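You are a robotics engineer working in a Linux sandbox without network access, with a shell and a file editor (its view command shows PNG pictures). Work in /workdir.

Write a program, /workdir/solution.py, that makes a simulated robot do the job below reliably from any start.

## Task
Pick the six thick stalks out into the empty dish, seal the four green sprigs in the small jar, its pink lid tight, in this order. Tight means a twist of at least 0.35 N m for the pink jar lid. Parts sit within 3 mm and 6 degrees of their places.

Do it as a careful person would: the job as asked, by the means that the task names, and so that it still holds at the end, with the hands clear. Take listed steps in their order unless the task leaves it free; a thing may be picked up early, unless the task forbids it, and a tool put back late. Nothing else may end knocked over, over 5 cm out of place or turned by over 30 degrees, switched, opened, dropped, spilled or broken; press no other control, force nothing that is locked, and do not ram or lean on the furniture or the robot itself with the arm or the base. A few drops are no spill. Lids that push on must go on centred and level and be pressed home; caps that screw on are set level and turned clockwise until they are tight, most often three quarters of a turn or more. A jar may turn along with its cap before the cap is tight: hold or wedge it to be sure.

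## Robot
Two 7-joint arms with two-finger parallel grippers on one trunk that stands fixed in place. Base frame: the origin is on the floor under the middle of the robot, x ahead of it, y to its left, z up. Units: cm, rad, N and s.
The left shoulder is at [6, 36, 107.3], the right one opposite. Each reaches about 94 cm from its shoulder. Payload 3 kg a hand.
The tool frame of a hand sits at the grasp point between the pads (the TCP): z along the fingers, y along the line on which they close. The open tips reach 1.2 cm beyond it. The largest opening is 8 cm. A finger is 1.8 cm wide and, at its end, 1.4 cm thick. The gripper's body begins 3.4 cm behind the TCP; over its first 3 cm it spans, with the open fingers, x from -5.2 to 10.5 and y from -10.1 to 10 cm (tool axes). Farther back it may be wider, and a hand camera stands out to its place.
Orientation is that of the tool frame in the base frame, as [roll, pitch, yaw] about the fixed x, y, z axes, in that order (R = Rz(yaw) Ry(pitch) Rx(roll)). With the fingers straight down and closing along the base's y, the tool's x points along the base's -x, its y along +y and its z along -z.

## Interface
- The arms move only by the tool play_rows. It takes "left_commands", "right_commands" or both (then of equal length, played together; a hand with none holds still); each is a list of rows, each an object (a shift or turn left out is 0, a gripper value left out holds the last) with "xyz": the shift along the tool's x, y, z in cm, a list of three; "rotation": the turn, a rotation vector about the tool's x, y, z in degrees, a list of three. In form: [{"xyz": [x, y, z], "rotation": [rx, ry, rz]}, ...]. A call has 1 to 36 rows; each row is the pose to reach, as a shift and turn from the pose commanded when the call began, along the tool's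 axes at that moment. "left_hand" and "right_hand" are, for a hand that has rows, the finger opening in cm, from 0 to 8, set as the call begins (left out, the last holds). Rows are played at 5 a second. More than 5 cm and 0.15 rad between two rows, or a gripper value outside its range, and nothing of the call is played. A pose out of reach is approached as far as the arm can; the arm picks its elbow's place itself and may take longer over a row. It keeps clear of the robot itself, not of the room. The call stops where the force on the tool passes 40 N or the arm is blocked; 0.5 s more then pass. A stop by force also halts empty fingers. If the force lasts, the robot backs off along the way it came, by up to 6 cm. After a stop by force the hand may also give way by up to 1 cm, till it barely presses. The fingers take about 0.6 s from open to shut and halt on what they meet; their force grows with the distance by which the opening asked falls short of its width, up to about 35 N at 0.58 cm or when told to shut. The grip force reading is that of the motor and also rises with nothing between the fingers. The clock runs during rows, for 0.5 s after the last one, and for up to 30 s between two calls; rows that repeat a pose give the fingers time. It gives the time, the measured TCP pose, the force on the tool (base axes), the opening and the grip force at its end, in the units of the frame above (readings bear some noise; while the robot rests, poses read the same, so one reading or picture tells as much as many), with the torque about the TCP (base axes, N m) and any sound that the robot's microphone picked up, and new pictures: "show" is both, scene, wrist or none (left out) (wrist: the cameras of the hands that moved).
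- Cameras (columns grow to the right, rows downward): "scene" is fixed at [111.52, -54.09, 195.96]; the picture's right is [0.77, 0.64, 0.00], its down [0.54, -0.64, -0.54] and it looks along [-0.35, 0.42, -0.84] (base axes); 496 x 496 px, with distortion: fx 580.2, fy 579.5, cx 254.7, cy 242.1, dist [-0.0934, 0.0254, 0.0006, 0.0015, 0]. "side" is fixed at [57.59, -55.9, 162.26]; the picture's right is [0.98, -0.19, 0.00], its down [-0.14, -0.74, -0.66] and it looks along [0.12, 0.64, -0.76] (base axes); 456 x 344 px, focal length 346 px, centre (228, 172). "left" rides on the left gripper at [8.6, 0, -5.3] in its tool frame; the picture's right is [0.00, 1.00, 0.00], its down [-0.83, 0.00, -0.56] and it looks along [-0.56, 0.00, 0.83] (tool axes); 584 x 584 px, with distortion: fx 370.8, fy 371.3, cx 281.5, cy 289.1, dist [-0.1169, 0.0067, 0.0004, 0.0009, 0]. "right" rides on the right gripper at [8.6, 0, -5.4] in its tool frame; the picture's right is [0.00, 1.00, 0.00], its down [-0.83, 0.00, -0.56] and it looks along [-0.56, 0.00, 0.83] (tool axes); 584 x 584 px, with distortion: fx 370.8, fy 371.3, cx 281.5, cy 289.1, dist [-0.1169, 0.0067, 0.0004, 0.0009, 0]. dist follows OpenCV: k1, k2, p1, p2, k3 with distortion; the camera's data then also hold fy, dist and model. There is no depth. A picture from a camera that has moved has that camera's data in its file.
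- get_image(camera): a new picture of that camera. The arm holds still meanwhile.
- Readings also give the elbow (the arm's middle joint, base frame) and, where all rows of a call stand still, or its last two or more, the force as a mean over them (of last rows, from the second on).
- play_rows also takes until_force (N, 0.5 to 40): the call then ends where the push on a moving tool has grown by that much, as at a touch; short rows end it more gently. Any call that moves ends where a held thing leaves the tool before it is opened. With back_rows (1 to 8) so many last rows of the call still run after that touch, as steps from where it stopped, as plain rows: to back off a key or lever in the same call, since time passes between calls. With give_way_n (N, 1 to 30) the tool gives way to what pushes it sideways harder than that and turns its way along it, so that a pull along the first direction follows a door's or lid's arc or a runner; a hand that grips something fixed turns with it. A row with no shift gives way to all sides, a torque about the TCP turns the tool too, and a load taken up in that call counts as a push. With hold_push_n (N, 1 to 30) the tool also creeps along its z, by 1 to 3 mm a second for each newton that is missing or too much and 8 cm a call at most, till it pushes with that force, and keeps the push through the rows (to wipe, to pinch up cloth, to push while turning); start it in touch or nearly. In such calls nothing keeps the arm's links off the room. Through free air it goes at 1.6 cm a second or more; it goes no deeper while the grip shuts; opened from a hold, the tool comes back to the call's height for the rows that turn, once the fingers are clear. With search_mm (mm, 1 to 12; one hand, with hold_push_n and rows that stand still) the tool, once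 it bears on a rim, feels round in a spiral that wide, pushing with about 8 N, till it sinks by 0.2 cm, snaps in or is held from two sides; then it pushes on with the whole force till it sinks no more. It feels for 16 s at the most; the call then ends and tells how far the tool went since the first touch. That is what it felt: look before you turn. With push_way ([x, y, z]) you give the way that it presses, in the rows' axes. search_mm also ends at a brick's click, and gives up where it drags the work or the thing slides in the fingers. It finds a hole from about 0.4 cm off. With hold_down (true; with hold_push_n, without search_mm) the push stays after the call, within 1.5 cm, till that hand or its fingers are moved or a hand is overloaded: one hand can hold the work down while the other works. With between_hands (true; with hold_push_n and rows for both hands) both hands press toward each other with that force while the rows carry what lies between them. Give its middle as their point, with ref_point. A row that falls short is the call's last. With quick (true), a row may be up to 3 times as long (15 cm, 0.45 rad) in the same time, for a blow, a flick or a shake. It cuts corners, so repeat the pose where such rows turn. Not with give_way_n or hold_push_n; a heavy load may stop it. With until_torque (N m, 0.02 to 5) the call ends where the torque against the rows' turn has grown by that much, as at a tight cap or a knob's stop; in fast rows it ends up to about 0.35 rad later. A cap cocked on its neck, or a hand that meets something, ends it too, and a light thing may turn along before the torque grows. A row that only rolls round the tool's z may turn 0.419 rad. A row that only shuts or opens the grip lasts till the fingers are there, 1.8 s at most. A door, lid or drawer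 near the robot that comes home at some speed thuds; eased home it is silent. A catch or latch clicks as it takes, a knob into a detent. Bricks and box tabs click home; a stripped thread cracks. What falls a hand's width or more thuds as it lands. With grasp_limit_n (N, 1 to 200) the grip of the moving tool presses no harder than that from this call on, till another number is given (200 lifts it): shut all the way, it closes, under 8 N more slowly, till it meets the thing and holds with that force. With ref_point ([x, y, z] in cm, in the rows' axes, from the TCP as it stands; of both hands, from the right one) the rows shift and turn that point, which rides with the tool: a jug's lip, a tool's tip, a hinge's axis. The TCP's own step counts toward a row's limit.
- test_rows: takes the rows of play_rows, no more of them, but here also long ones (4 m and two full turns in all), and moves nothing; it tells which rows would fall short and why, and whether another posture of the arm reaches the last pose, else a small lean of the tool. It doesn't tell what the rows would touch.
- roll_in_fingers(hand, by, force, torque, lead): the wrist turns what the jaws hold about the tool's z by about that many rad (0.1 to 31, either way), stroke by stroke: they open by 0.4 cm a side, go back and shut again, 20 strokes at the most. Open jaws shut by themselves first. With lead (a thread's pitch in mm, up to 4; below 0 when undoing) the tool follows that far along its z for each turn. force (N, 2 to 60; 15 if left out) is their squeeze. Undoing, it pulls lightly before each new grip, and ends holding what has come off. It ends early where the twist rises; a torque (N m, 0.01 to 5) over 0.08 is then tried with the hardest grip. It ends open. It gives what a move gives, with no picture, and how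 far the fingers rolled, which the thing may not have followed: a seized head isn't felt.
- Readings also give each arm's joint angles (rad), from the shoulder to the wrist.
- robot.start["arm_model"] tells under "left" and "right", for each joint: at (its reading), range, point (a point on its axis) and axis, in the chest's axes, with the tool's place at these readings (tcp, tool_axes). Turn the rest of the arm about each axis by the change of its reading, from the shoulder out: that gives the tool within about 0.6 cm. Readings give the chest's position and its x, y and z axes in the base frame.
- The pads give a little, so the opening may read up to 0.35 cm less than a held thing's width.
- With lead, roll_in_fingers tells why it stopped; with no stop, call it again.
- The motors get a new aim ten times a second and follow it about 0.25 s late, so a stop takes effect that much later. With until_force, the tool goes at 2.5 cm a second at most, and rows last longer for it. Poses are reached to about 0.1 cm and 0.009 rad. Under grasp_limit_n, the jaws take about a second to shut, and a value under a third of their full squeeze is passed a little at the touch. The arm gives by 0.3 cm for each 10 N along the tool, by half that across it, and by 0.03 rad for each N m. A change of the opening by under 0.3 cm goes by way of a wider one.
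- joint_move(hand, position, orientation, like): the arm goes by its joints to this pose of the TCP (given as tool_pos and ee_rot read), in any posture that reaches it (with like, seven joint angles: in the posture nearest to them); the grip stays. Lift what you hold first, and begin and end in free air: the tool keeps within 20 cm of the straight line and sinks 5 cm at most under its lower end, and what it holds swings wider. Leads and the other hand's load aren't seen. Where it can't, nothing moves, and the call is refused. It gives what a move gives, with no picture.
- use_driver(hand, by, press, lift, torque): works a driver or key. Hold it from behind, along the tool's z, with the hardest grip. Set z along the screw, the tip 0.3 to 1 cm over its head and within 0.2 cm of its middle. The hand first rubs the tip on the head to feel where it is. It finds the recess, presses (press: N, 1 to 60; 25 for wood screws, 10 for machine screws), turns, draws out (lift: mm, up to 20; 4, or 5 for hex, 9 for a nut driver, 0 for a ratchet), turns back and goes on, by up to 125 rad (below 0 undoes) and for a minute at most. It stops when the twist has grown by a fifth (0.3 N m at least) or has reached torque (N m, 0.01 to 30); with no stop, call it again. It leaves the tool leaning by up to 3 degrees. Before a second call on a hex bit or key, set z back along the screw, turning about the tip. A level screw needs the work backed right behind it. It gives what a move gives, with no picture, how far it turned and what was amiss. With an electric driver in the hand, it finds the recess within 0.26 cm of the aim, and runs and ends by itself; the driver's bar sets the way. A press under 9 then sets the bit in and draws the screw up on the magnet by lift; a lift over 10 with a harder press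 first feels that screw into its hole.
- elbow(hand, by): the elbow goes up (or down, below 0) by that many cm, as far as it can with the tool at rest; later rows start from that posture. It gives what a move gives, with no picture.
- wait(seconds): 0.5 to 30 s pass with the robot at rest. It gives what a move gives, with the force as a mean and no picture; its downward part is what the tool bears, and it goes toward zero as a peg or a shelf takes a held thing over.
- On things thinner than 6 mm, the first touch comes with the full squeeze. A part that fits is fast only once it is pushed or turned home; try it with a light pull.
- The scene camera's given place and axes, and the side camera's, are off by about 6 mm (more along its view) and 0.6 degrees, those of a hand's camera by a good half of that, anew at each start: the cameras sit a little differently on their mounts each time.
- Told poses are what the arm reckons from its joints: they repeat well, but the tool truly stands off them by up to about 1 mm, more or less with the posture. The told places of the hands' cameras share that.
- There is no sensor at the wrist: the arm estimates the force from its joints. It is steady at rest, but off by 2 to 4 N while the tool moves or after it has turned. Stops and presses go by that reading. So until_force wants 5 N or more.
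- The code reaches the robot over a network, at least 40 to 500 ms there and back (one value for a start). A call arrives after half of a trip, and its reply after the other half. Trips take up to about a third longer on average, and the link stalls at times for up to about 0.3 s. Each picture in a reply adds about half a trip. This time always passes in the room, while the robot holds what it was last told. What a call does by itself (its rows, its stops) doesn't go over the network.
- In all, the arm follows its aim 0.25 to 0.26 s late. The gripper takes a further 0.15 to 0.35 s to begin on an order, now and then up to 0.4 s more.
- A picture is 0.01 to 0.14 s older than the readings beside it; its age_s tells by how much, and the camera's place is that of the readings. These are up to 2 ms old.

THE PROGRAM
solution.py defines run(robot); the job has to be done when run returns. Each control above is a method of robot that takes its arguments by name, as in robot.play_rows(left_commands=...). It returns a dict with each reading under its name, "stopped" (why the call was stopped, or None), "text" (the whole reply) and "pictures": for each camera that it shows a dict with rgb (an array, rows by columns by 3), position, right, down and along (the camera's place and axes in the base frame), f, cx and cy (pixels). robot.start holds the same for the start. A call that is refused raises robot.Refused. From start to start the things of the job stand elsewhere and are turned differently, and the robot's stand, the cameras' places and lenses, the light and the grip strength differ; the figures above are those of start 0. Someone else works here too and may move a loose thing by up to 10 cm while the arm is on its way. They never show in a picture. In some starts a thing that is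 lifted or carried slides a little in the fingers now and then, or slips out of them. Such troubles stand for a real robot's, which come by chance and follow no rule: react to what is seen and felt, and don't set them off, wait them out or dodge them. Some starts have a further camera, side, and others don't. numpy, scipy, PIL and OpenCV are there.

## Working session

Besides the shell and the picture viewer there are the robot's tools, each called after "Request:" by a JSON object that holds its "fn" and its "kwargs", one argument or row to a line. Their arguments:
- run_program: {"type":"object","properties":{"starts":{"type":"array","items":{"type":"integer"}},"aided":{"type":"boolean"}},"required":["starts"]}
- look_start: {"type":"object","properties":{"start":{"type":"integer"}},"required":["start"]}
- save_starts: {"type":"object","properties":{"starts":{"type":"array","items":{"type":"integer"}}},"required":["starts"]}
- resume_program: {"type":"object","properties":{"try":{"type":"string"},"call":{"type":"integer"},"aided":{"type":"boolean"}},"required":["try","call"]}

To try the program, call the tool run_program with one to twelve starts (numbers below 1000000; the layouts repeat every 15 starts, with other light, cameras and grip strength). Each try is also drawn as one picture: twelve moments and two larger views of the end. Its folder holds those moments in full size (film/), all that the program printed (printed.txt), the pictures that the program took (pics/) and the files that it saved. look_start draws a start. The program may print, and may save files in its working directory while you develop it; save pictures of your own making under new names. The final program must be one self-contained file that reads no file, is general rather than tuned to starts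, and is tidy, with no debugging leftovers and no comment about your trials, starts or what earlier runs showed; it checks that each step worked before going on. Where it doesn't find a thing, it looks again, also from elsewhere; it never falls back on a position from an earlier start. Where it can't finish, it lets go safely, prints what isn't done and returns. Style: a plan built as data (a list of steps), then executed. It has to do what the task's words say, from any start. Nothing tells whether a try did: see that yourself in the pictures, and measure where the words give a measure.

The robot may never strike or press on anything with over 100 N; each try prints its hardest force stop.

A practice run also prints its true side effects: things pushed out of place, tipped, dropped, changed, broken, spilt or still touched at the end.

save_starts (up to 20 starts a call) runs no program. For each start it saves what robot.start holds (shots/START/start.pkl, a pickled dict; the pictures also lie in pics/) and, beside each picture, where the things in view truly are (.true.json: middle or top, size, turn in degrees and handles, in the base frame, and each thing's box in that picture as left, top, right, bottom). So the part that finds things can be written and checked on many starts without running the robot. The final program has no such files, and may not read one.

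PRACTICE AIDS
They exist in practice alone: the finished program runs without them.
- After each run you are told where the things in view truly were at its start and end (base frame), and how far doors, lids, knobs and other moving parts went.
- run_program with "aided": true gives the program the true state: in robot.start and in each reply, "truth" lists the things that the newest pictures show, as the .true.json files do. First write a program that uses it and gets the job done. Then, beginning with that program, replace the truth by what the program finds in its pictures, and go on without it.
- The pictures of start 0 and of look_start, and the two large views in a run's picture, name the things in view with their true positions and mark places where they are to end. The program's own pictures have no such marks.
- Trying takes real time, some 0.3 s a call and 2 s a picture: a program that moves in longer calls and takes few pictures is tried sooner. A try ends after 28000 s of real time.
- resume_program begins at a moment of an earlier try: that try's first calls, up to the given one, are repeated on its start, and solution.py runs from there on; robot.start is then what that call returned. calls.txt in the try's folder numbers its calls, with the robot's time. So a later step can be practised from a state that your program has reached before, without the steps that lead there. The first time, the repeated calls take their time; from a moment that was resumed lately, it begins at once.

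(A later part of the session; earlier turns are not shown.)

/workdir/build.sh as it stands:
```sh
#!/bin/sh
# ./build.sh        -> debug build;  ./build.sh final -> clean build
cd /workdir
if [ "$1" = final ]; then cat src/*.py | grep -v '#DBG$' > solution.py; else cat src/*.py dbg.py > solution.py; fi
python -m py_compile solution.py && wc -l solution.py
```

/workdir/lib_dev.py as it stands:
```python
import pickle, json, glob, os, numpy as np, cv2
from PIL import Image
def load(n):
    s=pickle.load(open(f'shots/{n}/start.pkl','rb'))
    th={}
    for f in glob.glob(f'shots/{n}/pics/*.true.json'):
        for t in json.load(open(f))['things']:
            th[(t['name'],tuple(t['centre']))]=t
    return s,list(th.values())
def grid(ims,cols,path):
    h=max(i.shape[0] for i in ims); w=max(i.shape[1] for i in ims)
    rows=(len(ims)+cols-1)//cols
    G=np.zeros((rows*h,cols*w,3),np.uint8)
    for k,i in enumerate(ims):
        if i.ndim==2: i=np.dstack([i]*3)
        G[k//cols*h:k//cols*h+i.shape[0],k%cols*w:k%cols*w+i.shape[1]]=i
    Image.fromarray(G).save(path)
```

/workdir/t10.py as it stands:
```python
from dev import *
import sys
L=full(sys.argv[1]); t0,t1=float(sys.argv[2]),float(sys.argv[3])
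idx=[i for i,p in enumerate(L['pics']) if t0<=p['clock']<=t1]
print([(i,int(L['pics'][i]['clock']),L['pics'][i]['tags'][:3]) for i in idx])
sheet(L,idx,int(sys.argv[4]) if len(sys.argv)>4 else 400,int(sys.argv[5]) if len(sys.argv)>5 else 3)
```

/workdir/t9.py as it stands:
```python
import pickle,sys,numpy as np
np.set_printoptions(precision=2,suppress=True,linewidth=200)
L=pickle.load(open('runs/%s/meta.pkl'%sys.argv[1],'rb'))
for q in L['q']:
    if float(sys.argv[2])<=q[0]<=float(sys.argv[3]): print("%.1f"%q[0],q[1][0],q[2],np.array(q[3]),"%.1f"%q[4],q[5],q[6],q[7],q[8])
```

```bash
cd /workdir && cat src/e_small.py src/f_grasp.py
```

```text
# ---------------------------------------------------------------- finding stalks and sprigs

@dataclass(eq=False)
class Piece:
    """A stalk or a sprig lying on a surface at the height floor."""
    kind: str
    centre: np.ndarray
    yaw: float
    floor: float
    score: float
    length: float
    leaves: tuple = None
    put_down: int = 0

    @property
    def width(self):
        return STALK_WIDTH if self.kind == "stalk" else SPRIG_WIDTH

    @property
    def spine(self):
        """Seven points along the piece's axis."""
        steps = np.linspace(-0.5, 0.5, 7)[:, None] * (self.length - self.width)
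        return at_height(self.centre + steps * heading(self.yaw), self.floor + self.width / 2)

    def distance(self, xy):
        """The distance from the piece's axis."""
        offset = abs((xy[..., :2] - self.centre) @ np.array([heading(self.yaw), heading(self.yaw + np.pi / 2)]).T)
        return np.hypot(np.maximum(offset[..., 0] - (self.length - self.width) / 2, 0), offset[..., 1])

    def matches(self, other):
        """Whether the other may be another sighting of this piece."""
        aligned = self.kind == "sprig" or abs(wrap(self.yaw - other.yaw, np.pi)) < 0.45
        return self.kind == other.kind and aligned and self.distance(other.centre) < 1.0

    def litter(self, xy):
        """How surely leaves lie at these places near the piece."""
        if self.leaves is None:
            return np.zeros(xy.shape[:-1])
        grid, share = self.leaves
        return share[grid.cells(xy)] * (self.distance(xy) > 0.4)


def floor_at(pans, xy):
    return pans[0].table + PAN_FLOOR * np.any([pan.outside(xy) < -2 for pan in pans], 0)


def sightings(views, pans, grid, lift):
    """For each view that sees some of the grid: the view, the grid's points and how well it sees each."""
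    points = at_height(grid.xy, floor_at(pans, grid.xy) + lift)
    for view in views:
        weight = np.float32(view.sample(points, view.light)[1])
        seen = points[weight > 0]
        weight[weight > 0] = np.all([pan.shows(seen, view.eye) for pan in pans], 0) * np.minimum(
            1, (26 / norm(seen - view.eye)) ** 4)
        if weight.max() > 0.1:
            yield view, points, weight


def grain(rgb):
    """The direction across the local edges as (cos, sin) of twice its angle, short where it is unclear."""
    level = np.log(blur(rgb, 0.7) + 10)
    u, v = np.gradient(level, axis=(0, 1))
    uu, uv, vv = (blur(product.mean(2), 0.8) for product in (u * u, u * v, v * v))
    return np.array([uu - vv, 2 * uv]) / (uu + vv + 1e-4)


def trimmed(stalk):
    """The stalk with the middle and the length that its ends give, if both lie bare."""
    grid, tan = stalk.leaves
    steps = np.arange(-110, 111) * 0.05
    line = stalk.centre + steps[:, None] * heading(stalk.yaw)
    band = line + np.linspace(-0.2, 0.2, 5)[:, None, None] * heading(stalk.yaw + np.pi / 2)
    runs = ndimage.label(tan[grid.cells(band)].max(0) > 0.45)[0]
    run = steps[runs == runs[110]]
    if not runs[110] or not 6.0 < np.ptp(run) < 7.7:
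        return stalk
    return replace(stalk, centre=stalk.centre + run.mean() * heading(stalk.yaw), length=np.ptp(run))


def find_stalks(views, pans, grid):
    """Straight tan rods, which leaves may partly cover, the likeliest first."""
    def layer(view, points, weight):
        tan = view.sample(points, view.tint("tan"))[0]
        return np.array([tan, *grain(view.sample(points)[0])]), weight * ~mirror

    mirror = np.any([abs(pan.outside(grid.xy) + 2.2) < 0.65 for pan in pans], 0)
    maps, seen = fuse(itertools.starmap(layer, sightings(views, pans, grid, STALK_WIDTH / 2)), 0.03)
    if not np.any(seen):
        return []
    maps = np.float32(np.dstack([*maps, seen < 0.05]))
    size = int(np.hypot(*grid.shape)) + 2

    def along(image, length, width):
        return cv2.blur(image, tuple(2 * int(extent / grid.cell / 2) + 1 for extent in (width, length)))

    best, best_yaw = np.zeros(grid.shape, np.float32), np.zeros(grid.shape)
    for angle in np.arange(0, 180, 3):
        spin = cv2.getRotationMatrix2D(grid.middle[::-1].tolist(), -float(angle), 1)
        spin[:, 2] += size / 2 - grid.middle[::-1]
        tan, cos, sin, hidden = cv2.split(cv2.warpAffine(maps, spin, (size, size)))
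        lined = -(cos * np.float32(np.cos(2 * angle * DEG)) + sin * np.float32(np.sin(2 * angle * DEG)))
        core = ramp(along(tan, 0.3, 0.25), 0.15, 0.6)
        flank = along(tan, 0.6, 0.3)
        flanks = [np.roll(flank, side * round(0.65 / grid.cell), 1) for side in (-1, 1)]
        bare = core * ramp(along(lined, 0.8, 0.6), 0.35, 0.8) * (1 - 0.25 * (flanks[0] + flanks[1]))
        score = along(bare - 1.5 * np.maximum(1 - core - hidden, 0), 6.2, 0)
        score = cv2.warpAffine(score, spin, grid.shape[::-1], flags=cv2.INTER_LINEAR | cv2.WARP_INVERSE_MAP)
        best_yaw[score > best] = angle * DEG + bearing(grid.axes[0])
        best = np.maximum(best, score * ~mirror)
    find_stalks.dbg = maps, best.copy() #DBG
    stalks = []
    while best.max() > 0.06 and len(stalks) < 25:
        cell = np.unravel_index(best.argmax(), best.shape)
        centre, yaw = grid.xy[cell], best_yaw[cell]
        stalks.append(trimmed(Piece("stalk", centre, yaw, float(floor_at(pans, centre)), float(best[cell]),
                                    STALK_LENGTH, (grid, maps[..., 0]))))
        offset = abs((grid.xy - centre) @ np.array([heading(yaw), heading(yaw + np.pi / 2)]).T)
        parallel = abs(wrap(best_yaw - yaw, np.pi)) < 20 * DEG
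        best[(offset[..., 0] < np.where(parallel, 5.5, 1)) & (offset[..., 1] < 0.5 + 0.08 * offset[..., 0])] = 0
    return stalks


def past_jar(points, eye, jar):
    """Whether points are seen without looking through what lies in the jar."""
    if jar is None:
        return True
    slant = (eye - points)[..., :2] / (eye[2] - points[..., 2:])
    return np.all([norm(points[..., :2] + slant * rise - jar) > JAR_RADIUS for rise in (-1, 0, 2, 4)], 0)


def blobs(views, pans, grid, colour, lift, jar=None):
    """The patches on which the views agree that they have this colour: (cells' places, agreement)."""
    share = fuse(((view.sample(points, view.tint(colour))[0], weight * past_jar(points, view.eye, jar))
                  for view, points, weight in sightings(views, pans, grid, lift)), 0.03)[0]
    labels, count = ndimage.label(blur(share + np.zeros(grid.shape), 0.12 / grid.cell) > 0.4)
    return [(grid.xy[labels == k], share[labels == k].mean()) for k in range(1, count + 1)]


def find_sprigs(views, pans, grid, jar):
    sprigs = []
    for cells, share in blobs(views, pans, grid, "green", 1.1, jar):
        area = len(cells) * grid.cell ** 2
        if 0.8 < area < 16:
            centre = cells.mean(0)
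            axis = np.linalg.eigh(np.cov(cells.T))[1][:, 1]
            ahead = (cells - centre) @ axis > 0
            for part in [cells] if area < 8.5 else [cells[ahead], cells[~ahead]]:
                yaw = bearing(np.linalg.eigh(np.cov(part.T))[1][:, 1])
                sprigs.append(Piece("sprig", part.mean(0), yaw, float(floor_at(pans, centre)),
                                    share * min(area / 4.5, 1), SPRIG_LENGTH))
    return sorted(sprigs, key=lambda sprig: -sprig.score)


def green_change(before, after, xy, z):
    """The area around a place in which something green has come or shifted between two views from one pose."""
    grid = Grid(xy, 3, 0.06)
    points = at_height(grid.xy, z)
    green = np.max([view.sample(points, view.tint("green"))[0] for view in (before, after)], 0)
    old, new = (np.log(blur(view.sample(points)[0], 1) + 10) for view in (before, after))
    return ndimage.binary_opening((green > 0.3) & (abs(new - old).max(-1) > 0.2), iterations=2).sum() * grid.cell ** 2


def find_lid(views, pans, grid, lift):
    """The middle of the pink lid whose top is this high, or None."""
    fits = [fit_lid(views, cells.mean(0), floor_at(pans, cells.mean(0)) + lift)
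            for cells, _ in blobs(views, pans, grid, "pink", lift) if 12 < len(cells) * grid.cell ** 2 < 50]
    centre, score = max(fits, key=lambda fit: fit[1], default=(None, 0))
    say("lid", centre, score) #DBG
    return centre if score > 0.35 else None


def find_clutter(views, table, grid, unknown):
    """The tops of whatever stands on the unknown cells: space is free where bare table shows behind it."""
    def bare(view):
        light, ok = view.sample(at_height(grid.xy, table), view.light)
        usual = np.percentile(light[ok & unknown] if (ok & unknown).any() else view.light, 40)
        return np.float32((view.light < usual + 0.45) * view.tint("grey"))

    images = [bare(view) for view in views]
    tops, solid = np.zeros(grid.shape), unknown
    for z in table + np.arange(0.5, TRAVEL_HEIGHT - 2, 0.5):
        free, seen = fuse(view.sample(at_height(grid.xy, z), image) for view, image in zip(views, images))
        solid = solid & (free < (0.3 if z < table + 2 else 0.08)) & (seen > 2)
        tops[solid] = z
    labels, count = ndimage.label(ndimage.binary_opening(tops > table + 1))
    return np.array([0] + [np.percentile(tops[labels == k], 20) + 0.3 for k in range(1, count + 1)])[labels]


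# ---------------------------------------------------------------- planning grasps

@dataclass
class Bench:
    """What is known to be on the table."""
    tray: Pan
    dish: Pan = None
    jar: np.ndarray = None
    lid: np.ndarray = None
    clutter: tuple = None
    pieces: list = field(default_factory=list)

    @property
    def table(self):
        return self.tray.table

    @property
    def pans(self):
        return [pan for pan in (self.tray, self.dish) if pan]

    def tops(self, xy, without=None):
        """The height of what stands at these places; zero where nothing does."""
        grid, clutter = self.clutter
        layers = [clutter[grid.cells(xy)]] + [pan.walls(xy) for pan in self.pans if pan is not without]
        for centre, radius, height in ((self.jar, JAR_RADIUS + 0.3, JAR_HEIGHT + 0.3), (self.lid, LID_RADIUS, LID_HEIGHT)):
            if centre is not None and centre is not without:
                layers.append((norm(xy - centre) < radius) * (self.table + height))
        layers += [(piece.distance(xy) < piece.width / 2) * (piece.floor + piece.width)
                   for piece in self.pieces if piece is not without and piece.score > 0.5]
        return np.max(layers, 0)


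def wire(corners, spacing):
    """Points along the closed line through the corners."""
    corners = np.array(corners, float)
    return np.concatenate([np.linspace(a, b, int(norm(b - a) / spacing) + 1, endpoint=False)
                           for a, b in zip(corners, np.roll(corners, -1, 0))])


def gripper_points(opening):
    profile = [(0.92, 0, 1.2), (0.92, 1.4, 1.2), (0.95, 1.4, -0.3), (1.1, 2.45, -2.5), (1.1, 2.65, -3.4), (1.1, 0, -3.4)]
    fingers = [wire([(face * x, side * (opening / 2 + y), z) for x, y, z in profile], 0.6)
               for face in (-1, 1) for side in (-1, 1)]
    body = [wire([(back, -half, z), (front, -half, z), (front, half, z), (back, half, z)], 0.3 * -z - 0.3)
            for back, front, half, z in BODY_SECTIONS]
    return np.concatenate(fingers + body)


def carried(points, places, axes):
    """Points given in tool axes, for each pose of the tool."""
    return np.float32(places[:, None] + points @ axes.swapaxes(1, 2))


class Obstacles:
    """The tops of all that stands around a place, widened by each of the margins."""

    MARGINS = [(0.2, 0.03, np.inf), (0.4, 0.08, 1.0), (0.8, 0.08, 0.4), (1.6, 0.8, 0.2)]

    def __init__(self, bench, centre, without=None, half=17):
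        self.grid, self.table, self.layers = Grid(centre, half, 0.1), bench.table, []
        tops = np.float32(bench.tops(self.grid.xy, without))
        for beside, above, cost in self.MARGINS:
            disc = np.uint8(norm(Grid((0, 0), beside, self.grid.cell).xy) < beside + 0.03)
            self.layers.append((cv2.dilate(tops, disc) + above, cost))

    def cost(self, places, axes, opening, load=None):
        """For each pose of the tool, how tight it is; infinite where the gripper or the load's points collide."""
        own = gripper_points(opening)
        points = carried(own, places, axes)
        total = np.where((points[:, own[:, 2] < -3, 2] < self.table + 1).any(1), np.inf, 0.0)
        if load is not None:
            points = np.concatenate([points, np.broadcast_to(load, (len(points), *load.shape[-2:]))], 1)
        cells = self.grid.cells(points)
        for tops, cost in self.layers:
            total[(points[..., 2] < tops[cells]).any(1)] += cost
        return total


@dataclass
class Grasp:
    """A pose of the tool.

    For taking a piece, load holds points along it in tool axes, litter is the share of leaves between
    the fingers, and lift is how far the tool rises from touching the floor before they close.
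    """
    arm: Arm
    place: np.ndarray
    axes: np.ndarray
    opening: float
    cost: float
    load: np.ndarray = None
    litter: float = 0.0
    lift: float = 0.0


def best_pose(arms, places, axes, opening, cost):
    totals = np.array([cost + arm.strain(places, axes) for arm in arms])
    which, k = np.unravel_index(totals.argmin(), totals.shape)
    return Grasp(arms[which], places[k], axes[k], opening, totals[which, k])


def tilted(yaws, pitches, rolls):
    """Tool axes for all combinations of these angles in degrees, with the pitch and the roll of each."""
    angles = np.array(list(itertools.product(-np.asarray(yaws), pitches, rolls)))
    return FINGERS_DOWN @ Rotation.from_euler("ZYX", angles, degrees=True).as_matrix(), angles[:, 1], angles[:, 2]


def bites(piece):
    """Ways to take a piece: (shift along it, shift across it, skew of the fingers in degrees, opening, cost)."""
    stalk = piece.kind == "stalk"
    skews, shifts = (range(-60, 61, 15), np.arange(-3, 4) * 0.8) if stalk else (range(-40, 41, 8), (-0.5, 0, 0.5))
    for skew, shift, play in itertools.product(skews, shifts, (0.3, 0.5)):
        angle = abs(skew) * DEG
        if stalk:
            opening = (STALK_WIDTH + 2 * play) / np.cos(angle) + 1.9 * np.tan(angle)
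            cost = 2.5 * angle ** 2 + 0.1 * abs(shift)
        else:
            opening = SPRIG_WIDTH + 3 * play + (SPRIG_LENGTH - SPRIG_WIDTH) * np.sin(angle)
            cost = 20 * angle ** 2 + abs(shift) * (1 + 10 * angle)
        yield shift, 0.0, skew, opening, cost + 0.25 * (play < 0.5)
    for aside in (0.0, -0.3, 0.3, -0.55, 0.55):
        yield 0.0, aside, 90, min(8, piece.length + 1.1), (2.6 if stalk else 1.5) + 2 * abs(aside)


def plan_grasp(bench, piece, arms, handicap):
    """The best grasp of a piece, with the tips on the floor. Its cost is infinite if there is none."""
    stalk, obstacles, found = piece.kind == "stalk", Obstacles(bench, piece.centre, piece), []
    pad = np.array(list(itertools.product(np.linspace(-0.9, 0.9, 19), [0], np.linspace(-0.6, 1.2, 19))))
    for shift, aside, skew, opening, cost in bites(piece):
        swivel = skew % 90 and skew * stalk
        steepest = 19 if skew == 90 and stalk else 500 / max(abs(swivel), 1)
        axes, pitch, roll = tilted(piece.yaw / DEG + skew + np.array([0, 180]),
                                   [p for p in range(-30, 31, 6) if abs(p) < steepest],
                                   np.arange(-2, 3) * (2.5 if stalk and skew < 90 else 1 if stalk else 8))
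        pads = pad @ axes.swapaxes(1, 2)
        biting = abs(pads[..., 2] - pads[..., 2].min(1, keepdims=True) - 0.4 * piece.width) < 0.12
        spot = piece.centre + shift * heading(piece.yaw)
        middle = spot + aside * heading(piece.yaw + np.pi / 2) * ramp(abs(pitch), 18, 6)[:, None]
        places = at_height(middle - (pads[..., :2] * biting[..., None]).sum(1) / biting.sum(1)[:, None],
                           piece.floor - (gripper_points(opening) @ axes[:, 2].T).min(0))
        yaw = piece.yaw + swivel * DEG
        load = replace(piece, centre=spot - shift * heading(yaw), yaw=yaw).spine
        sole = np.array(list(itertools.product((-1.1, 0, 1.1), np.linspace(-1, 1, 14) * (opening / 2 + 1.4), [1.2])))
        raised = (opening + 2.8) * np.sin(abs(roll) * DEG) / piece.width
        cost = (cost + 0.7 * (pitch / min(steepest, 24)) ** 2 + np.where(raised < 1.05, 2 * raised ** 2, np.inf)
                + 3 * piece.litter(carried(sole, places, axes)).mean(1)
                + obstacles.cost(places + 0.05 * UP, axes, opening, load if swivel else None))
        for arm in arms:
            grasp = best_pose([arm], places, axes, opening, cost + handicap(arm))
            found.append(replace(grasp, load=(load - grasp.place) @ grasp.axes))
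            found[-1].dbg = "%s sh%.1f/%.1f sk%d lean%s w%.1f c%.1f" % (arm.side[0], shift, aside, skew, np.round(grasp.axes[2, :2] / DEG), opening, grasp.cost) #DBG
    best = min(found, key=lambda grasp: grasp.cost)
    between = at_height(Grid((0, 0), (0.9, best.opening / 2 + 0.2), 0.1).xy, 1.0)
    best.litter = piece.litter(best.place + between @ best.axes.T).mean()
    tip = best.place[2] + 1.2 * best.axes[2, 2] + abs(best.axes[2, 1]) * piece.width / 2 - piece.floor
    best.lift = max(0.06 - tip, -0.05) if stalk else max((0.62 if piece.floor > bench.table else 0.2) - tip, 0.08)
    return best


def presses(piece, way):
    """Poses of the shut fingertips on top of a piece that is to go this way: (places, axes, opening, cost, run-up)."""
    axes, pitch, _ = tilted(piece.yaw / DEG + np.array([90, 270]), range(-15, 16, 3), [0])
    leaning = np.where(axes[:, :2, 2] @ way > 0.6 * abs(pitch) * DEG - 0.01, (pitch / 12) ** 2, np.inf)
    for along, aside in itertools.product((-1.7, 0, 1.7) if piece.kind == "stalk" else (0,), (0, -0.4, 0.4, -0.75, 0.75)):
        spot = at_height(piece.centre + along * heading(piece.yaw), piece.floor + piece.width / 2)
        yield spot - axes @ (aside, 0, 1.2 + piece.width / 2), axes, 0, abs(along) / 4 + 2 * aside ** 2 + leaning, 0


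def rakes(piece, way):
    """The same for the parted fingertips on the floor behind the piece."""
    if piece.kind == "stalk" and abs(way @ heading(piece.yaw)) > 0.75:
        return
    across = piece.yaw + np.pi / 2 if piece.kind == "stalk" else bearing(way)
    axes, pitch, _ = tilted(across / DEG + np.array([-20, 0, 20, 160, 180, 200]), range(-44, 45, 4), [0])
    points = gripper_points(1.0) @ axes.swapaxes(1, 2)
    lowest = points[..., 2].min(1)
    for gap in (1.6, 2.1, 2.6, 3.2):
        places = at_height(piece.centre - gap * way - 1.2 * axes[:, :2, 2], piece.floor - lowest)
        over = ((piece.distance(places[:, None] + points) < piece.width / 2 + 0.3)
                & (points[..., 2] < lowest[:, None] + piece.width)).any(1)
        yield places, axes, 1.0, np.where(over, np.inf, 0.8 + 0.3 * gap + (pitch / 40) ** 2), gap - 1 - piece.width / 2


def plan_drag(bench, piece, shift, arms):
    """The best pose from which the fingertips take a piece along the floor by shift, and their stroke."""
    obstacles, way, found = Obstacles(bench, piece.centre + shift / 2, piece), shift / norm(shift), []
    for places, axes, opening, cost, run_up in itertools.chain(presses(piece, way), rakes(piece, way)):
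        stroke = at_height(shift + run_up * way, 0)
        tight = [obstacles.cost(places + t * stroke, axes, opening, piece.spine + at_height(t * shift, 0) if t else None)
                 for t in np.linspace(0, 1, 4)]
        cost = cost + 0.4 * np.max(tight, 0)
        found += [(best_pose([arm], places, axes, opening, cost + 0.1 * arm.strain(places + stroke, axes)), stroke)
                  for arm in arms]
    return min(found, key=lambda plan: plan[0].cost)


def plan_upright(bench, place, opening, arms, without):
    """The best pose with the fingers straight down at this place."""
    axes = tilted(range(0, 360, 6), [0], [0])[0]
    places = np.tile(place, (len(axes), 1))
    return best_pose(arms, places, axes, opening, Obstacles(bench, place, without).cost(places, axes, opening))


def plan_laying(bench, pan, grasp, crowding):
    """The best pose for letting a held piece go just over a pan's floor; crowding gives the cost of its places."""
    arm, opening = grasp.arm, min(8, grasp.arm.width + 0.9)
    spots = Grid(pan.centre, np.divide(pan.size[:2], 2) - 4.7, 1.1, pan.yaw).xy.reshape(-1, 2)
    axes, pitch, roll = tilted(pan.yaw / DEG + np.arange(0, 360, 22.5), range(-24, 25, 8), range(-12, 13, 6))
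    load = grasp.load @ axes.swapaxes(1, 2)
    lowest = np.minimum((gripper_points(opening) @ axes[:, 2].T).min(0), load[..., 2].min(1) - 0.3)
    places = at_height(spots[:, None] - load[:, 3, :2], pan.table + PAN_FLOOR + 0.6 + grasp.lift - lowest).reshape(-1, 3)
    cost = np.tile(0.6 * (load[..., 2].max(1) - lowest) + (pitch / 40) ** 2 + (roll / 20) ** 2, len(spots))
    axes = np.tile(axes, (len(spots), 1, 1))
    load = carried(grasp.load, places, axes)
    inside = -pan.outside(load).max(1) - PAN_WALL
    cost = cost + crowding(load) + np.where(inside > 0.6, ramp(inside, 2, 0.6), np.inf)
    few = np.argsort(cost + arm.strain(places, axes))[:2500]
    tight = Obstacles(bench, pan.centre, half=26).cost(places[few], axes[few], opening)
    return best_pose([arm], places[few], axes[few], opening, cost[few] + tight)
```

```bash
cd /workdir && cat runs/032_start120/log.txt | cut -c1-220 | head -70; echo; cat resume.py; tail -30 solution.py
```

```text
1039 first table 76.84 None
1039 first table 90.96 None
1039 first table 75.94 (array([72.49,  6.03]), np.float64(0.7174002374785309))
1047 UNTANGLE [-2.218, 0.965, 2.337, 2.183, -0.534, 1.847, 0.651] [-0.766, 0.426, 0.485, 1.676, -0.218, 1.091, 0.129] None False
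1103 survey 0 table 75.99 tray (array([72.54,  6.04]), np.float64(0.8106402255769397)) dish (array([ 75.21, -23.66]), np.float64(0.7821783493734227)) jar [78.88 33.75] 0.63
1103 lid [64.6  29.55] 0.69
1103 st0.39@80.8,2.0(0.0,0.29,0) st0.07@80.3,1.6(-0.4,0.85,12) st0.07@80.1,-0.3(-2.3,1.00,-14) st0.06@79.5,5.2(none) sp0.90@84.6,-9.1(-0.0,0.17,0) sp0.88@60.4,-12.1(-0.2,-0.15,5) sp0.87@74.5,26.0(-0.0,0.09,-4) sp0.86@69.
1103 big jar [97.56 18.38] 0.41
1125 UNTANGLE [-2.627, -0.473, 1.801, 1.665, 0.466, 1.389, -0.304] [-0.405, 0.389, -0.211, 1.681, 0.087, 1.079, -0.052] None False
1143 search [81.   1.6] 0 st0.32@80.8,2.0(0.0,0.26,-1) st0.10@80.2,3.7(1.7,0.87,14) st0.08@80.4,7.0(none) st0.07@80.0,1.8(-0.2,1.06,14)
1143 PIECE st0.32@80.8,2.0(0.0,0.26,-1)
1154    tray [72.54  6.07] 1.21 0.74
1154   sight st0.26@80.8,2.0(0.0,0.32,-1)
1154   plan l sh-2.4/0.0 sk-60 lean[-6.  5.] w5.6 cinf
1154 scrape 3.15 [-1.   -0.02] 2.35
1178 drag [-4.   -0.08] 0 2.35 0.27
1194 SETBACK no stalk lies there
1205 search [80.84  2.  ] 0 st0.08@80.5,7.0(none) st0.06@70.9,-4.6(none)
1216 search [81.   1.6] 0 st0.07@80.5,7.0(none)
1216 PIECE st0.07@80.5,7.0(none)
1227    tray [72.76  6.07] 1.53 0.72
1227 SETBACK no stalk lies there
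1239 search [80.52  6.96] 0 st0.30@81.1,2.0(0.0,0.22,2)
1250 search [81.   1.6] 0 st0.33@81.1,2.0(-0.0,0.21,2) st0.10@80.5,7.0(none)
1250 PIECE st0.33@81.1,2.0(-0.0,0.21,2)
1261    tray [72.76  6.1 ] 1.25 0.72
1261   sight st0.27@81.0,1.8(-0.2,0.27,2)
1261   plan l sh-2.4/0.0 sk-60 lean[-6.  5.] w5.6 cinf
1261 scrape 3.12 [-1.   -0.02] 2.45
1288 drag [-4.   -0.09] 0 2.45 0.02
1305 SETBACK no stalk lies there
1316 search [81.09  1.99] 1 st0.72@81.0,2.1(0.0,0.09,1) st0.26@80.4,0.3(-1.8,0.71,-14) st0.07@71.2,-4.7(none)
1327 search [81.   1.6] 0 st0.73@81.0,2.3(0.2,0.09,1) st0.25@80.4,0.2(-1.8,0.72,-14) st0.10@80.2,4.8(2.7,0.76,19)
1327 PIECE st0.73@81.0,2.3(0.2,0.09,1)
1336    tray [73.09  5.98] 1.92 0.76
1336   sight st0.81@81.3,2.2(0.1,-0.21,1)
1336   plan l sh-2.4/0.0 sk-60 lean[-6.  5.] w5.6 cinf
1336 scrape 3.21 [-1.   -0.03] inf
1336 SETBACK there is no room for the hand at a stalk
1350 search [81.    2.32] 2 st0.87@81.2,2.2(0.1,-0.14,1) st0.46@80.7,1.2(-0.9,0.45,-7) st0.22@80.4,4.5(2.4,0.57,15) st0.06@79.5,-2.9(none)
Done.


_run2 = run
def run(robot):
    print([k for k in robot.start if "model" in k])
    robot.start.setdefault("arm_model", {'left': {'at': [-0.10612, -0.18675, -0.02775, 2.16421, -0.00559, 1.16448, -0.1316], 'range': [[-2.86234, 2.86234], [-1.72788, 1.72788], [-2.86234, 2.86234], [0.10472, 3.03687], [-2.86234, 2.86234], [-0.57596, 3.12414], [-3.64774, 2.07694]], 'point': [[6.0, 36.0, 0.0], [6.0, 36.0, 0.0], [0.16, 35.38, 31.05], [8.2, 36.46, 32.58], [46.39, 41.55, 24.97], [46.39, 41.55, 24.97], [55.11, 42.69, 14.26]], 'axis': [[0.0, 0.0, -1.0], [-0.1059, 0.9944, 0.0], [0.1847, 0.0197, -0.9826], [-0.1329, 0.9911, -0.0051], [-0.9105, -0.12, 0.3956], [-0.1307, 0.9914, 0.0001], [0.0005, 0.0, 1.0]], 'slides': [False, False, False, False, False, False, False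], 'tcp': [55.11, 42.69, 4.26], 'tool_axes': [[-1.0, 0.0005, 0.0005], [0.0005, 1.0, 0.0], [-0.0005, 0.0, -1.0]]}, 'right': {'at': [0.33388, 0.0103, 0.06964, 2.00469, -0.00087, 1.12626, 0.40404], 'range': [[-2.86234, 2.86234], [-1.72788, 1.72788], [-2.86234, 2.86234], [0.10472, 3.03687], [-2.86234, 2.86234], [-0.57596, 3.12414], [-3.64774, 2.07694]], 'point': [[6.0, -36.0, 0.0], [6.0, -36.0, 0.0], [6.31, -35.89, 31.6], [13.9, -32.65, 31.51], [49.04, -17.64, 22.46], [49.04, -17.64, 22.46], [57.14, -14.18, 11.77]], 'axis': [[0.0, 0.0, 1.0], [-0.3277, 0.9448, 0.0], [0.0098, 0.0034, 0.9999], [-0.3927, 0.9197, 0.0007], [0.8303, 0.3549, -0.4297], [-0.3931, 0.9195, -0.0001], [0.0004, 0.0001, -1.0]], 'slides': [False, False, False, False, False, False, False], 'tcp': [57.14, -14.18, 1.77], 'tool_axes': [[-1.0, 0.0001, -0.0004], [0.0001, 1.0, 0.0001], [0.0004, 0.0001, -1.0]]}})
    robot.start["pictures"] = {s: robot.get_image(camera=s)["pictures"][s] for s in ("left", "right")}
    _run2(robot)
Job.__init__ = _new
_run = run
def run(robot):
    import io, contextlib
    note_truth(robot.start); t0 = time.time(); out = io.StringIO()
    with contextlib.redirect_stdout(out):
        try: _run(robot)
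        except Exception: traceback.print_exc(file=out)
    LOG["cams"] = {a.side: (a.camera.mount, a.camera.cast) for a in JOB[0].arms}
    pickle.dump(LOG, open("meta.pkl", "wb")); text = out.getvalue(); open("log.txt", "w").write(text)
    lines = text.strip().split("\n")
    print("\n".join([l[:110] for l in lines[:-1] if "SETBACK" in l or "Could not" in l][:8] + lines[-1:]), "| real %ds cpu %ds pics %d" % (time.time() - t0, time.process_time(), len(LOG["pics"])))

_run2 = run
def run(robot):
    print([k for k in robot.start if "model" in k])
    robot.start.setdefault("arm_model", {'left': {'at': [-0.10612, -0.18675, -0.02775, 2.16421, -0.00559, 1.16448, -0.1316], 'range': [[-2.86234, 2.86234], [-1.72788, 1.72788], [-2.86234, 2.86234], [0.10472, 3.03687], [-2.86234, 2.86234], [-0.57596, 3.12414], [-3.64774, 2.07694]], 'point': [[6.0, 36.0, 0.0], [6.0, 36.0, 0.0], [0.16, 35.38, 31.05], [8.2, 36.46, 32.58], [46.39, 41.55, 24.97], [46.39, 41.55, 24.97], [55.11, 42.69, 14.26]], 'axis': [[0.0, 0.0, -1.0], [-0.1059, 0.9944, 0.0], [0.1847, 0.0197, -0.9826], [-0.1329, 0.9911, -0.0051], [-0.9105, -0.12, 0.3956], [-0.1307, 0.9914, 0.0001], [0.0005, 0.0, 1.0]], 'slides': [False, False, False, False, False, False, False], 'tcp': [55.11, 42.69, 4.26], 'tool_axes': [[-1.0, 0.0005, 0.0005], [0.0005, 1.0, 0.0], [-0.0005, 0.0, -1.0]]}, 'right': {'at': [0.33388, 0.0103, 0.06964, 2.00469, -0.00087, 1.12626, 0.40404], 'range': [[-2.86234, 2.86234], [-1.72788, 1.72788], [-2.86234, 2.86234], [0.10472, 3.03687], [-2.86234, 2.86234], [-0.57596, 3.12414], [-3.64774, 2.07694]], 'point': [[6.0, -36.0, 0.0], [6.0, -36.0, 0.0], [6.31, -35.89, 31.6], [13.9, -32.65, 31.51], [49.04, -17.64, 22.46], [49.04, -17.64, 22.46], [57.14, -14.18, 11.77]], 'axis': [[0.0, 0.0, 1.0], [-0.3277, 0.9448, 0.0],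 [0.0098, 0.0034, 0.9999], [-0.3927, 0.9197, 0.0007], [0.8303, 0.3549, -0.4297], [-0.3931, 0.9195, -0.0001], [0.0004, 0.0001, -1.0]], 'slides': [False, False, False, False, False, False, False], 'tcp': [57.14, -14.18, 1.77], 'tool_axes': [[-1.0, 0.0001, -0.0004], [0.0001, 1.0, 0.0001], [0.0004, 0.0001, -1.0]]}})
    robot.start["pictures"] = {s: robot.get_image(camera=s)["pictures"][s] for s in ("left", "right")}
    _run2(robot)
def trial(job):
    if job.bench.tray.centre[0] < 70:
        job.uncover(); c = np.array([58., -3])
    else: c = np.array([81., 1.6])
    for _ in range(4):
        job.search("stalk", c)
        p = max((p for p in job.bench.pieces if p.kind == "stalk" and p.floor > job.bench.table and norm(p.centre - c) < 8), key=lambda p: p.score)
        say("PIECE", describe(p)); n = len(job.misses)
        job.bring(p, job.bench.dish.centre)
        if n == len(job.misses): return
PLAN[2:] = [("trial", trial, {}, 1)]
```

```bash
cd /workdir && python t9.py 032_start120 1154 1183 | cut -c1-220; python t9.py 032_start120 1261 1295 | cut -c1-220; python t10.py 032_start120 1140 1340 300 6
```

```text
1154.5 l [81.16  5.17 90.01] [0.34 1.05 0.03 0.89 0.15 1.1  1.17] 1.7 [-0.9, -0.9, -0.5] 8.01 travel go
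1160.0 l [79.87  2.02 89.97] [ 0.43  1.02  0.03  0.96 -0.12  1.02  0.52] 2.1 [0.3, -0.5, -0.8] 0.0 travel go
1165.6 l [79.92  2.01 78.88] [ 0.43  1.22  0.02  0.89 -0.12  0.9   0.53] 1.6 [-1.6, 0.0, 0.2] 0.0 move lower
1168.6 l [79.94  1.98 78.92] [ 0.43  1.22  0.02  0.89 -0.12  0.9   0.53] 1.5 [-1.4, -0.1, -0.1] 0.0 scrape pick
1170.2 l [80.75  2.   90.  ] [ 0.43  1.08  0.03  0.84 -0.11  1.08  0.51] 1.4 [-0.1, 1.1, 0.3] 0.0 travel go
1175.8 l [80.78  1.96 78.81] [ 0.43  1.3   0.02  0.74 -0.11  0.97  0.52] 0.7 [0.4, -1.2, -0.5] 0.0 move lower
1178.0 l [80.8   1.94 78.3 ] [ 0.43  1.31  0.02  0.72 -0.11  0.97  0.52] 0.6 [-0.5, 0.0, 0.0] 0.0 move feel_down
1182.8 l [76.78  1.86 79.19] [ 0.45  1.06  0.02  1.17 -0.12  0.77  0.55] 4.4 [0.0, 0.6, -0.6] 0.0 drag scrape
1261.4 l [77.99  2.51 90.09] [ 0.13  0.97  0.51  1.15 -0.55  0.98 -2.62] 4.3 [-0.9, 0.6, 2.9] 0.0 travel go
1269.7 l [80.17  1.83 89.94] [ 0.44  1.04  0.01  0.92 -0.09  1.04  0.51] 1.8 [-0.5, 0.7, 0.4] 0.0 travel go
1275.3 l [80.13  1.82 78.86] [ 0.44  1.24  0.01  0.85 -0.1   0.92  0.52] 1.2 [0.3, -1.5, 0.1] 0.0 move lower
1278.4 l [80.18  1.82 78.8 ] [ 0.44  1.24  0.01  0.84 -0.1   0.92  0.52] 1.3 [1.5, -1.1, -0.4] 0.0 scrape pick
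1280.0 l [80.97  1.87 89.92] [ 0.44  1.1   0.01  0.82 -0.09  1.09  0.5 ] 1.1 [0.0, -0.6, -0.1] 0.0 travel go
1285.6 l [80.99  1.84 78.84] [ 0.44  1.31  0.01  0.71 -0.09  0.98  0.5 ] 0.5 [1.1, -0.2, 1.0] 0.0 move lower
1288.8 l [81.04  1.78 78.05] [ 0.44  1.35  0.01  0.66 -0.09  0.99  0.5 ] 0.4 [0.6, -1.5, 0.0] 0.0 move feel_down
1293.8 l [76.97  1.74 78.88] [ 0.46  1.08  0.    1.15 -0.1   0.78  0.55] 4.1 [0.4, -1.2, -1.0] 0.0 drag scrapeTraceback (most recent call last):
  File "/workdir/t10.py", line 3, in <module>
    L=full(sys.argv[1]); t0,t1=float(sys.argv[2]),float(sys.argv[3])
  File "/workdir/dev.py", line 28, in full
    assert len(fs)==len(L['pics']),(len(fs),len(L['pics']))
           ^^^^^^^^^^^^^^^^^^^^^^^
AssertionError: (67, 65)
```

View /workdir/v/a.png

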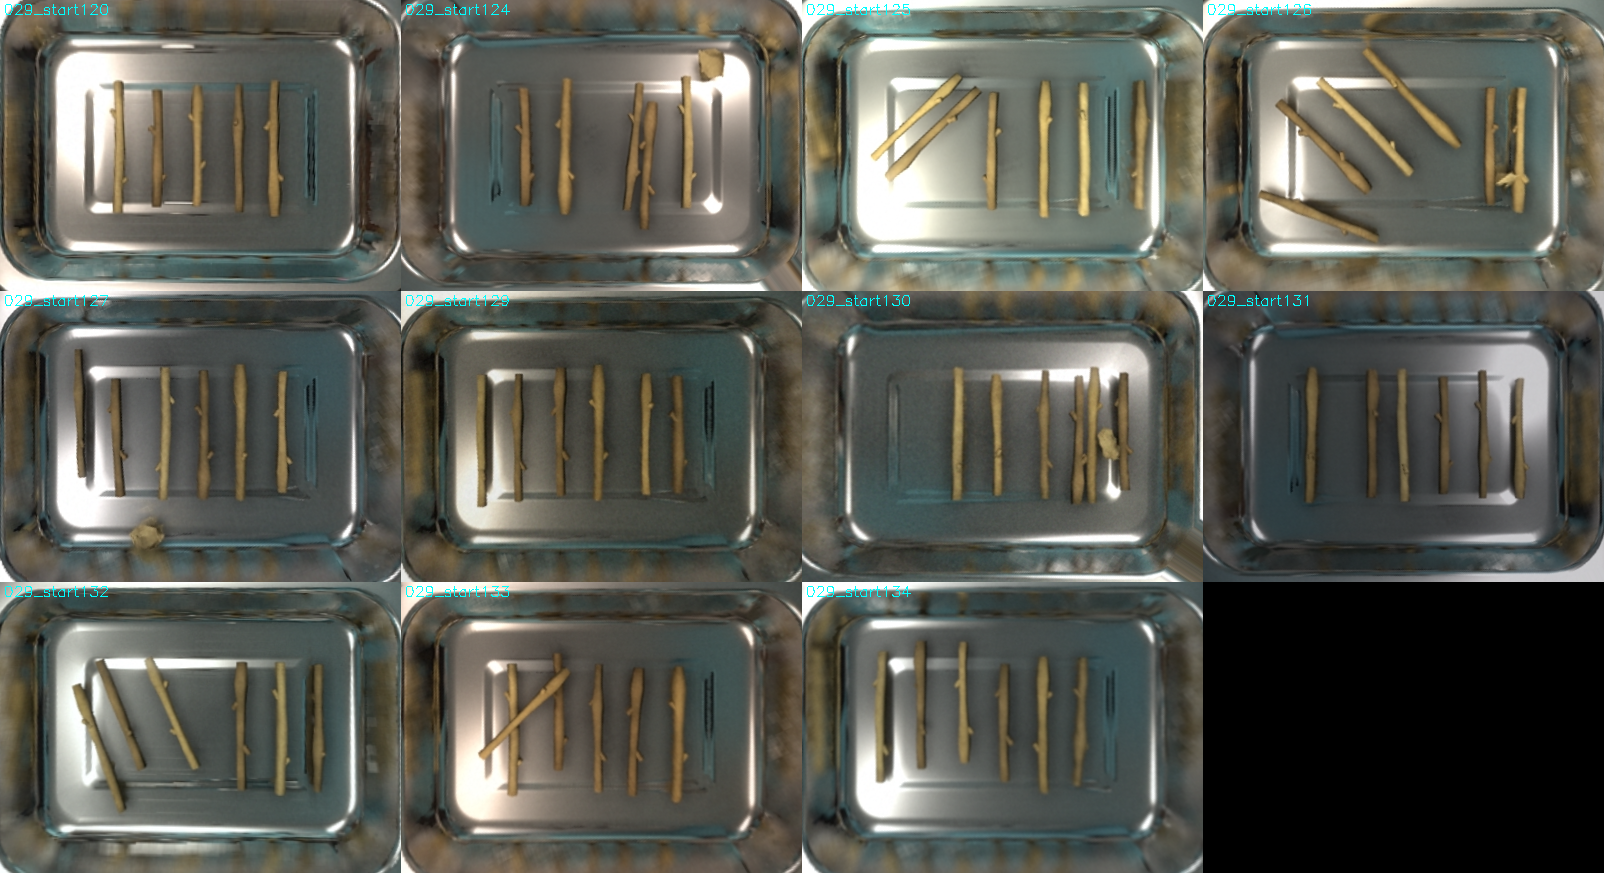

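```bash
cd /workdir && cat dev.py | sed -n 15,45p; cat t27.py; ls runs/032_start120/pics | head -5
```

```text
            ts=T.setdefault(t['name'],[])
            if not any(norm(np.subtract(t['centre'],o['centre']))<.5 for o in ts): ts.append(t)
    if cal:
        tr=T['picking tray'][0]; g=Grid(tr['centre'],(16,30),.5,tr['yaw']*DEG); loc=abs((g.xy-g.centre)@g.axes.T); P=at_height(g.xy[(loc[...,0]>14)|(loc[...,1]>20)],76)[None]
        for k,c in M.items():
            S=[v.sample(P,v.chroma()) for v in V if v.cam==k]; c.cast=np.median(np.concatenate([s[ok] for s,ok in S]),0)
    return V,T,M
def pans(T): return [Pan(np.array(T[n][0]['centre'][:2]),T[n][0]['yaw']*DEG,s,76.) for n,s in(('picking tray',TRAY_SIZE),('empty steel dish',DISH_SIZE))]
np.set_printoptions(precision=2,suppress=True,linewidth=220)
def say(*a): print(*a)
def full(r):
    r=glob.glob('runs/'+r+'*')[0] if not r.startswith('runs') else r
    L=pickle.load(open(r+'/meta.pkl','rb')); fs=[f for f in sorted(glob.glob(r+'/pics/*.png'),key=lambda f:int(os.path.basename(f).split('_')[0])) if '/000_' not in f]
    assert len(fs)==len(L['pics']),(len(fs),len(L['pics']))
    C={k:Camera(*v) for k,v in L['cams'].items()}
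    import functools
    @functools.lru_cache(40)
    def view(i):
        l=L['pics'][i]; v=View(dict(l['pic'],rgb=np.array(Image.open(fs[i]).convert('RGB'))),C[l['cam']],l['pose'],l['width']); v.l=l; v.i=i
        v.pans=l['pans'] and [Pan(*p) for p in l['pans']]; return v
    L['view']=view; L['idx']=lambda *tags:[i for i,l in enumerate(L['pics']) if all(t in l['tags'] for t in tags)]
    return L
def sheet(L,idx,size=300,cols=6,path='v/a.png'):
    ims=[]
    for i in idx:
        v=L['view'](i); im=cv2.resize(v.rgb,(size,size),interpolation=cv2.INTER_AREA); cv2.putText(im,'%d t%d %s'%(i,v.l['clock'],[t for t in v.l['tags'] if 'look' not in t and '<' not in t][0]),(3,14),0,.45,(0,255,255)); ims.append(im)
    grid(ims,cols,path)
from dev import *
import sys
ims=[]
for a in sys.argv[1:]:
    r,x,y,t0,t1=a.split(':'); L=full(r); p=np.array([float(x),float(y),76.8]); c=[]
    for i,l in enumerate(L['pics']):
        if float(t0)<l['clock']<float(t1) and norm(np.array(l['pic']['position'])-p)<29:
            v=L['view'](i)
            if v.sample(p[None,None])[1].all() and v.pans[0].shows(p[None],v.eye)[0]: c.append(i)
    for i in c[::max(1,len(c)//5)][:5]:
        v=L['view'](i); im=v.sample(at_height(Grid(p,6,.04).xy[::-1,::-1],76.8))[0].copy(); cv2.putText(im,'%s t%d'%(r[9:],v.l['clock']),(3,14),0,.5,(0,255,255)); ims.append(im)
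grid(ims,5,'v/a.png')
398_left.json
398_left.png
399_right.json
399_right.png
403_left.json
```

```bash
cd /workdir && sed -i "s/    assert len(fs)==len(L\['pics'\]),(len(fs),len(L\['pics'\]))/    fs=fs[len(fs)-len(L['pics']):]/" dev.py && ./build.sh && python t27.py 032_start120:81:2:1125:1155 032_start120:81:2:1183:1206 032_start120:81:2:1228:1262 032_start120:81:2:1295:1340
```

```text
1908 solution.py
```

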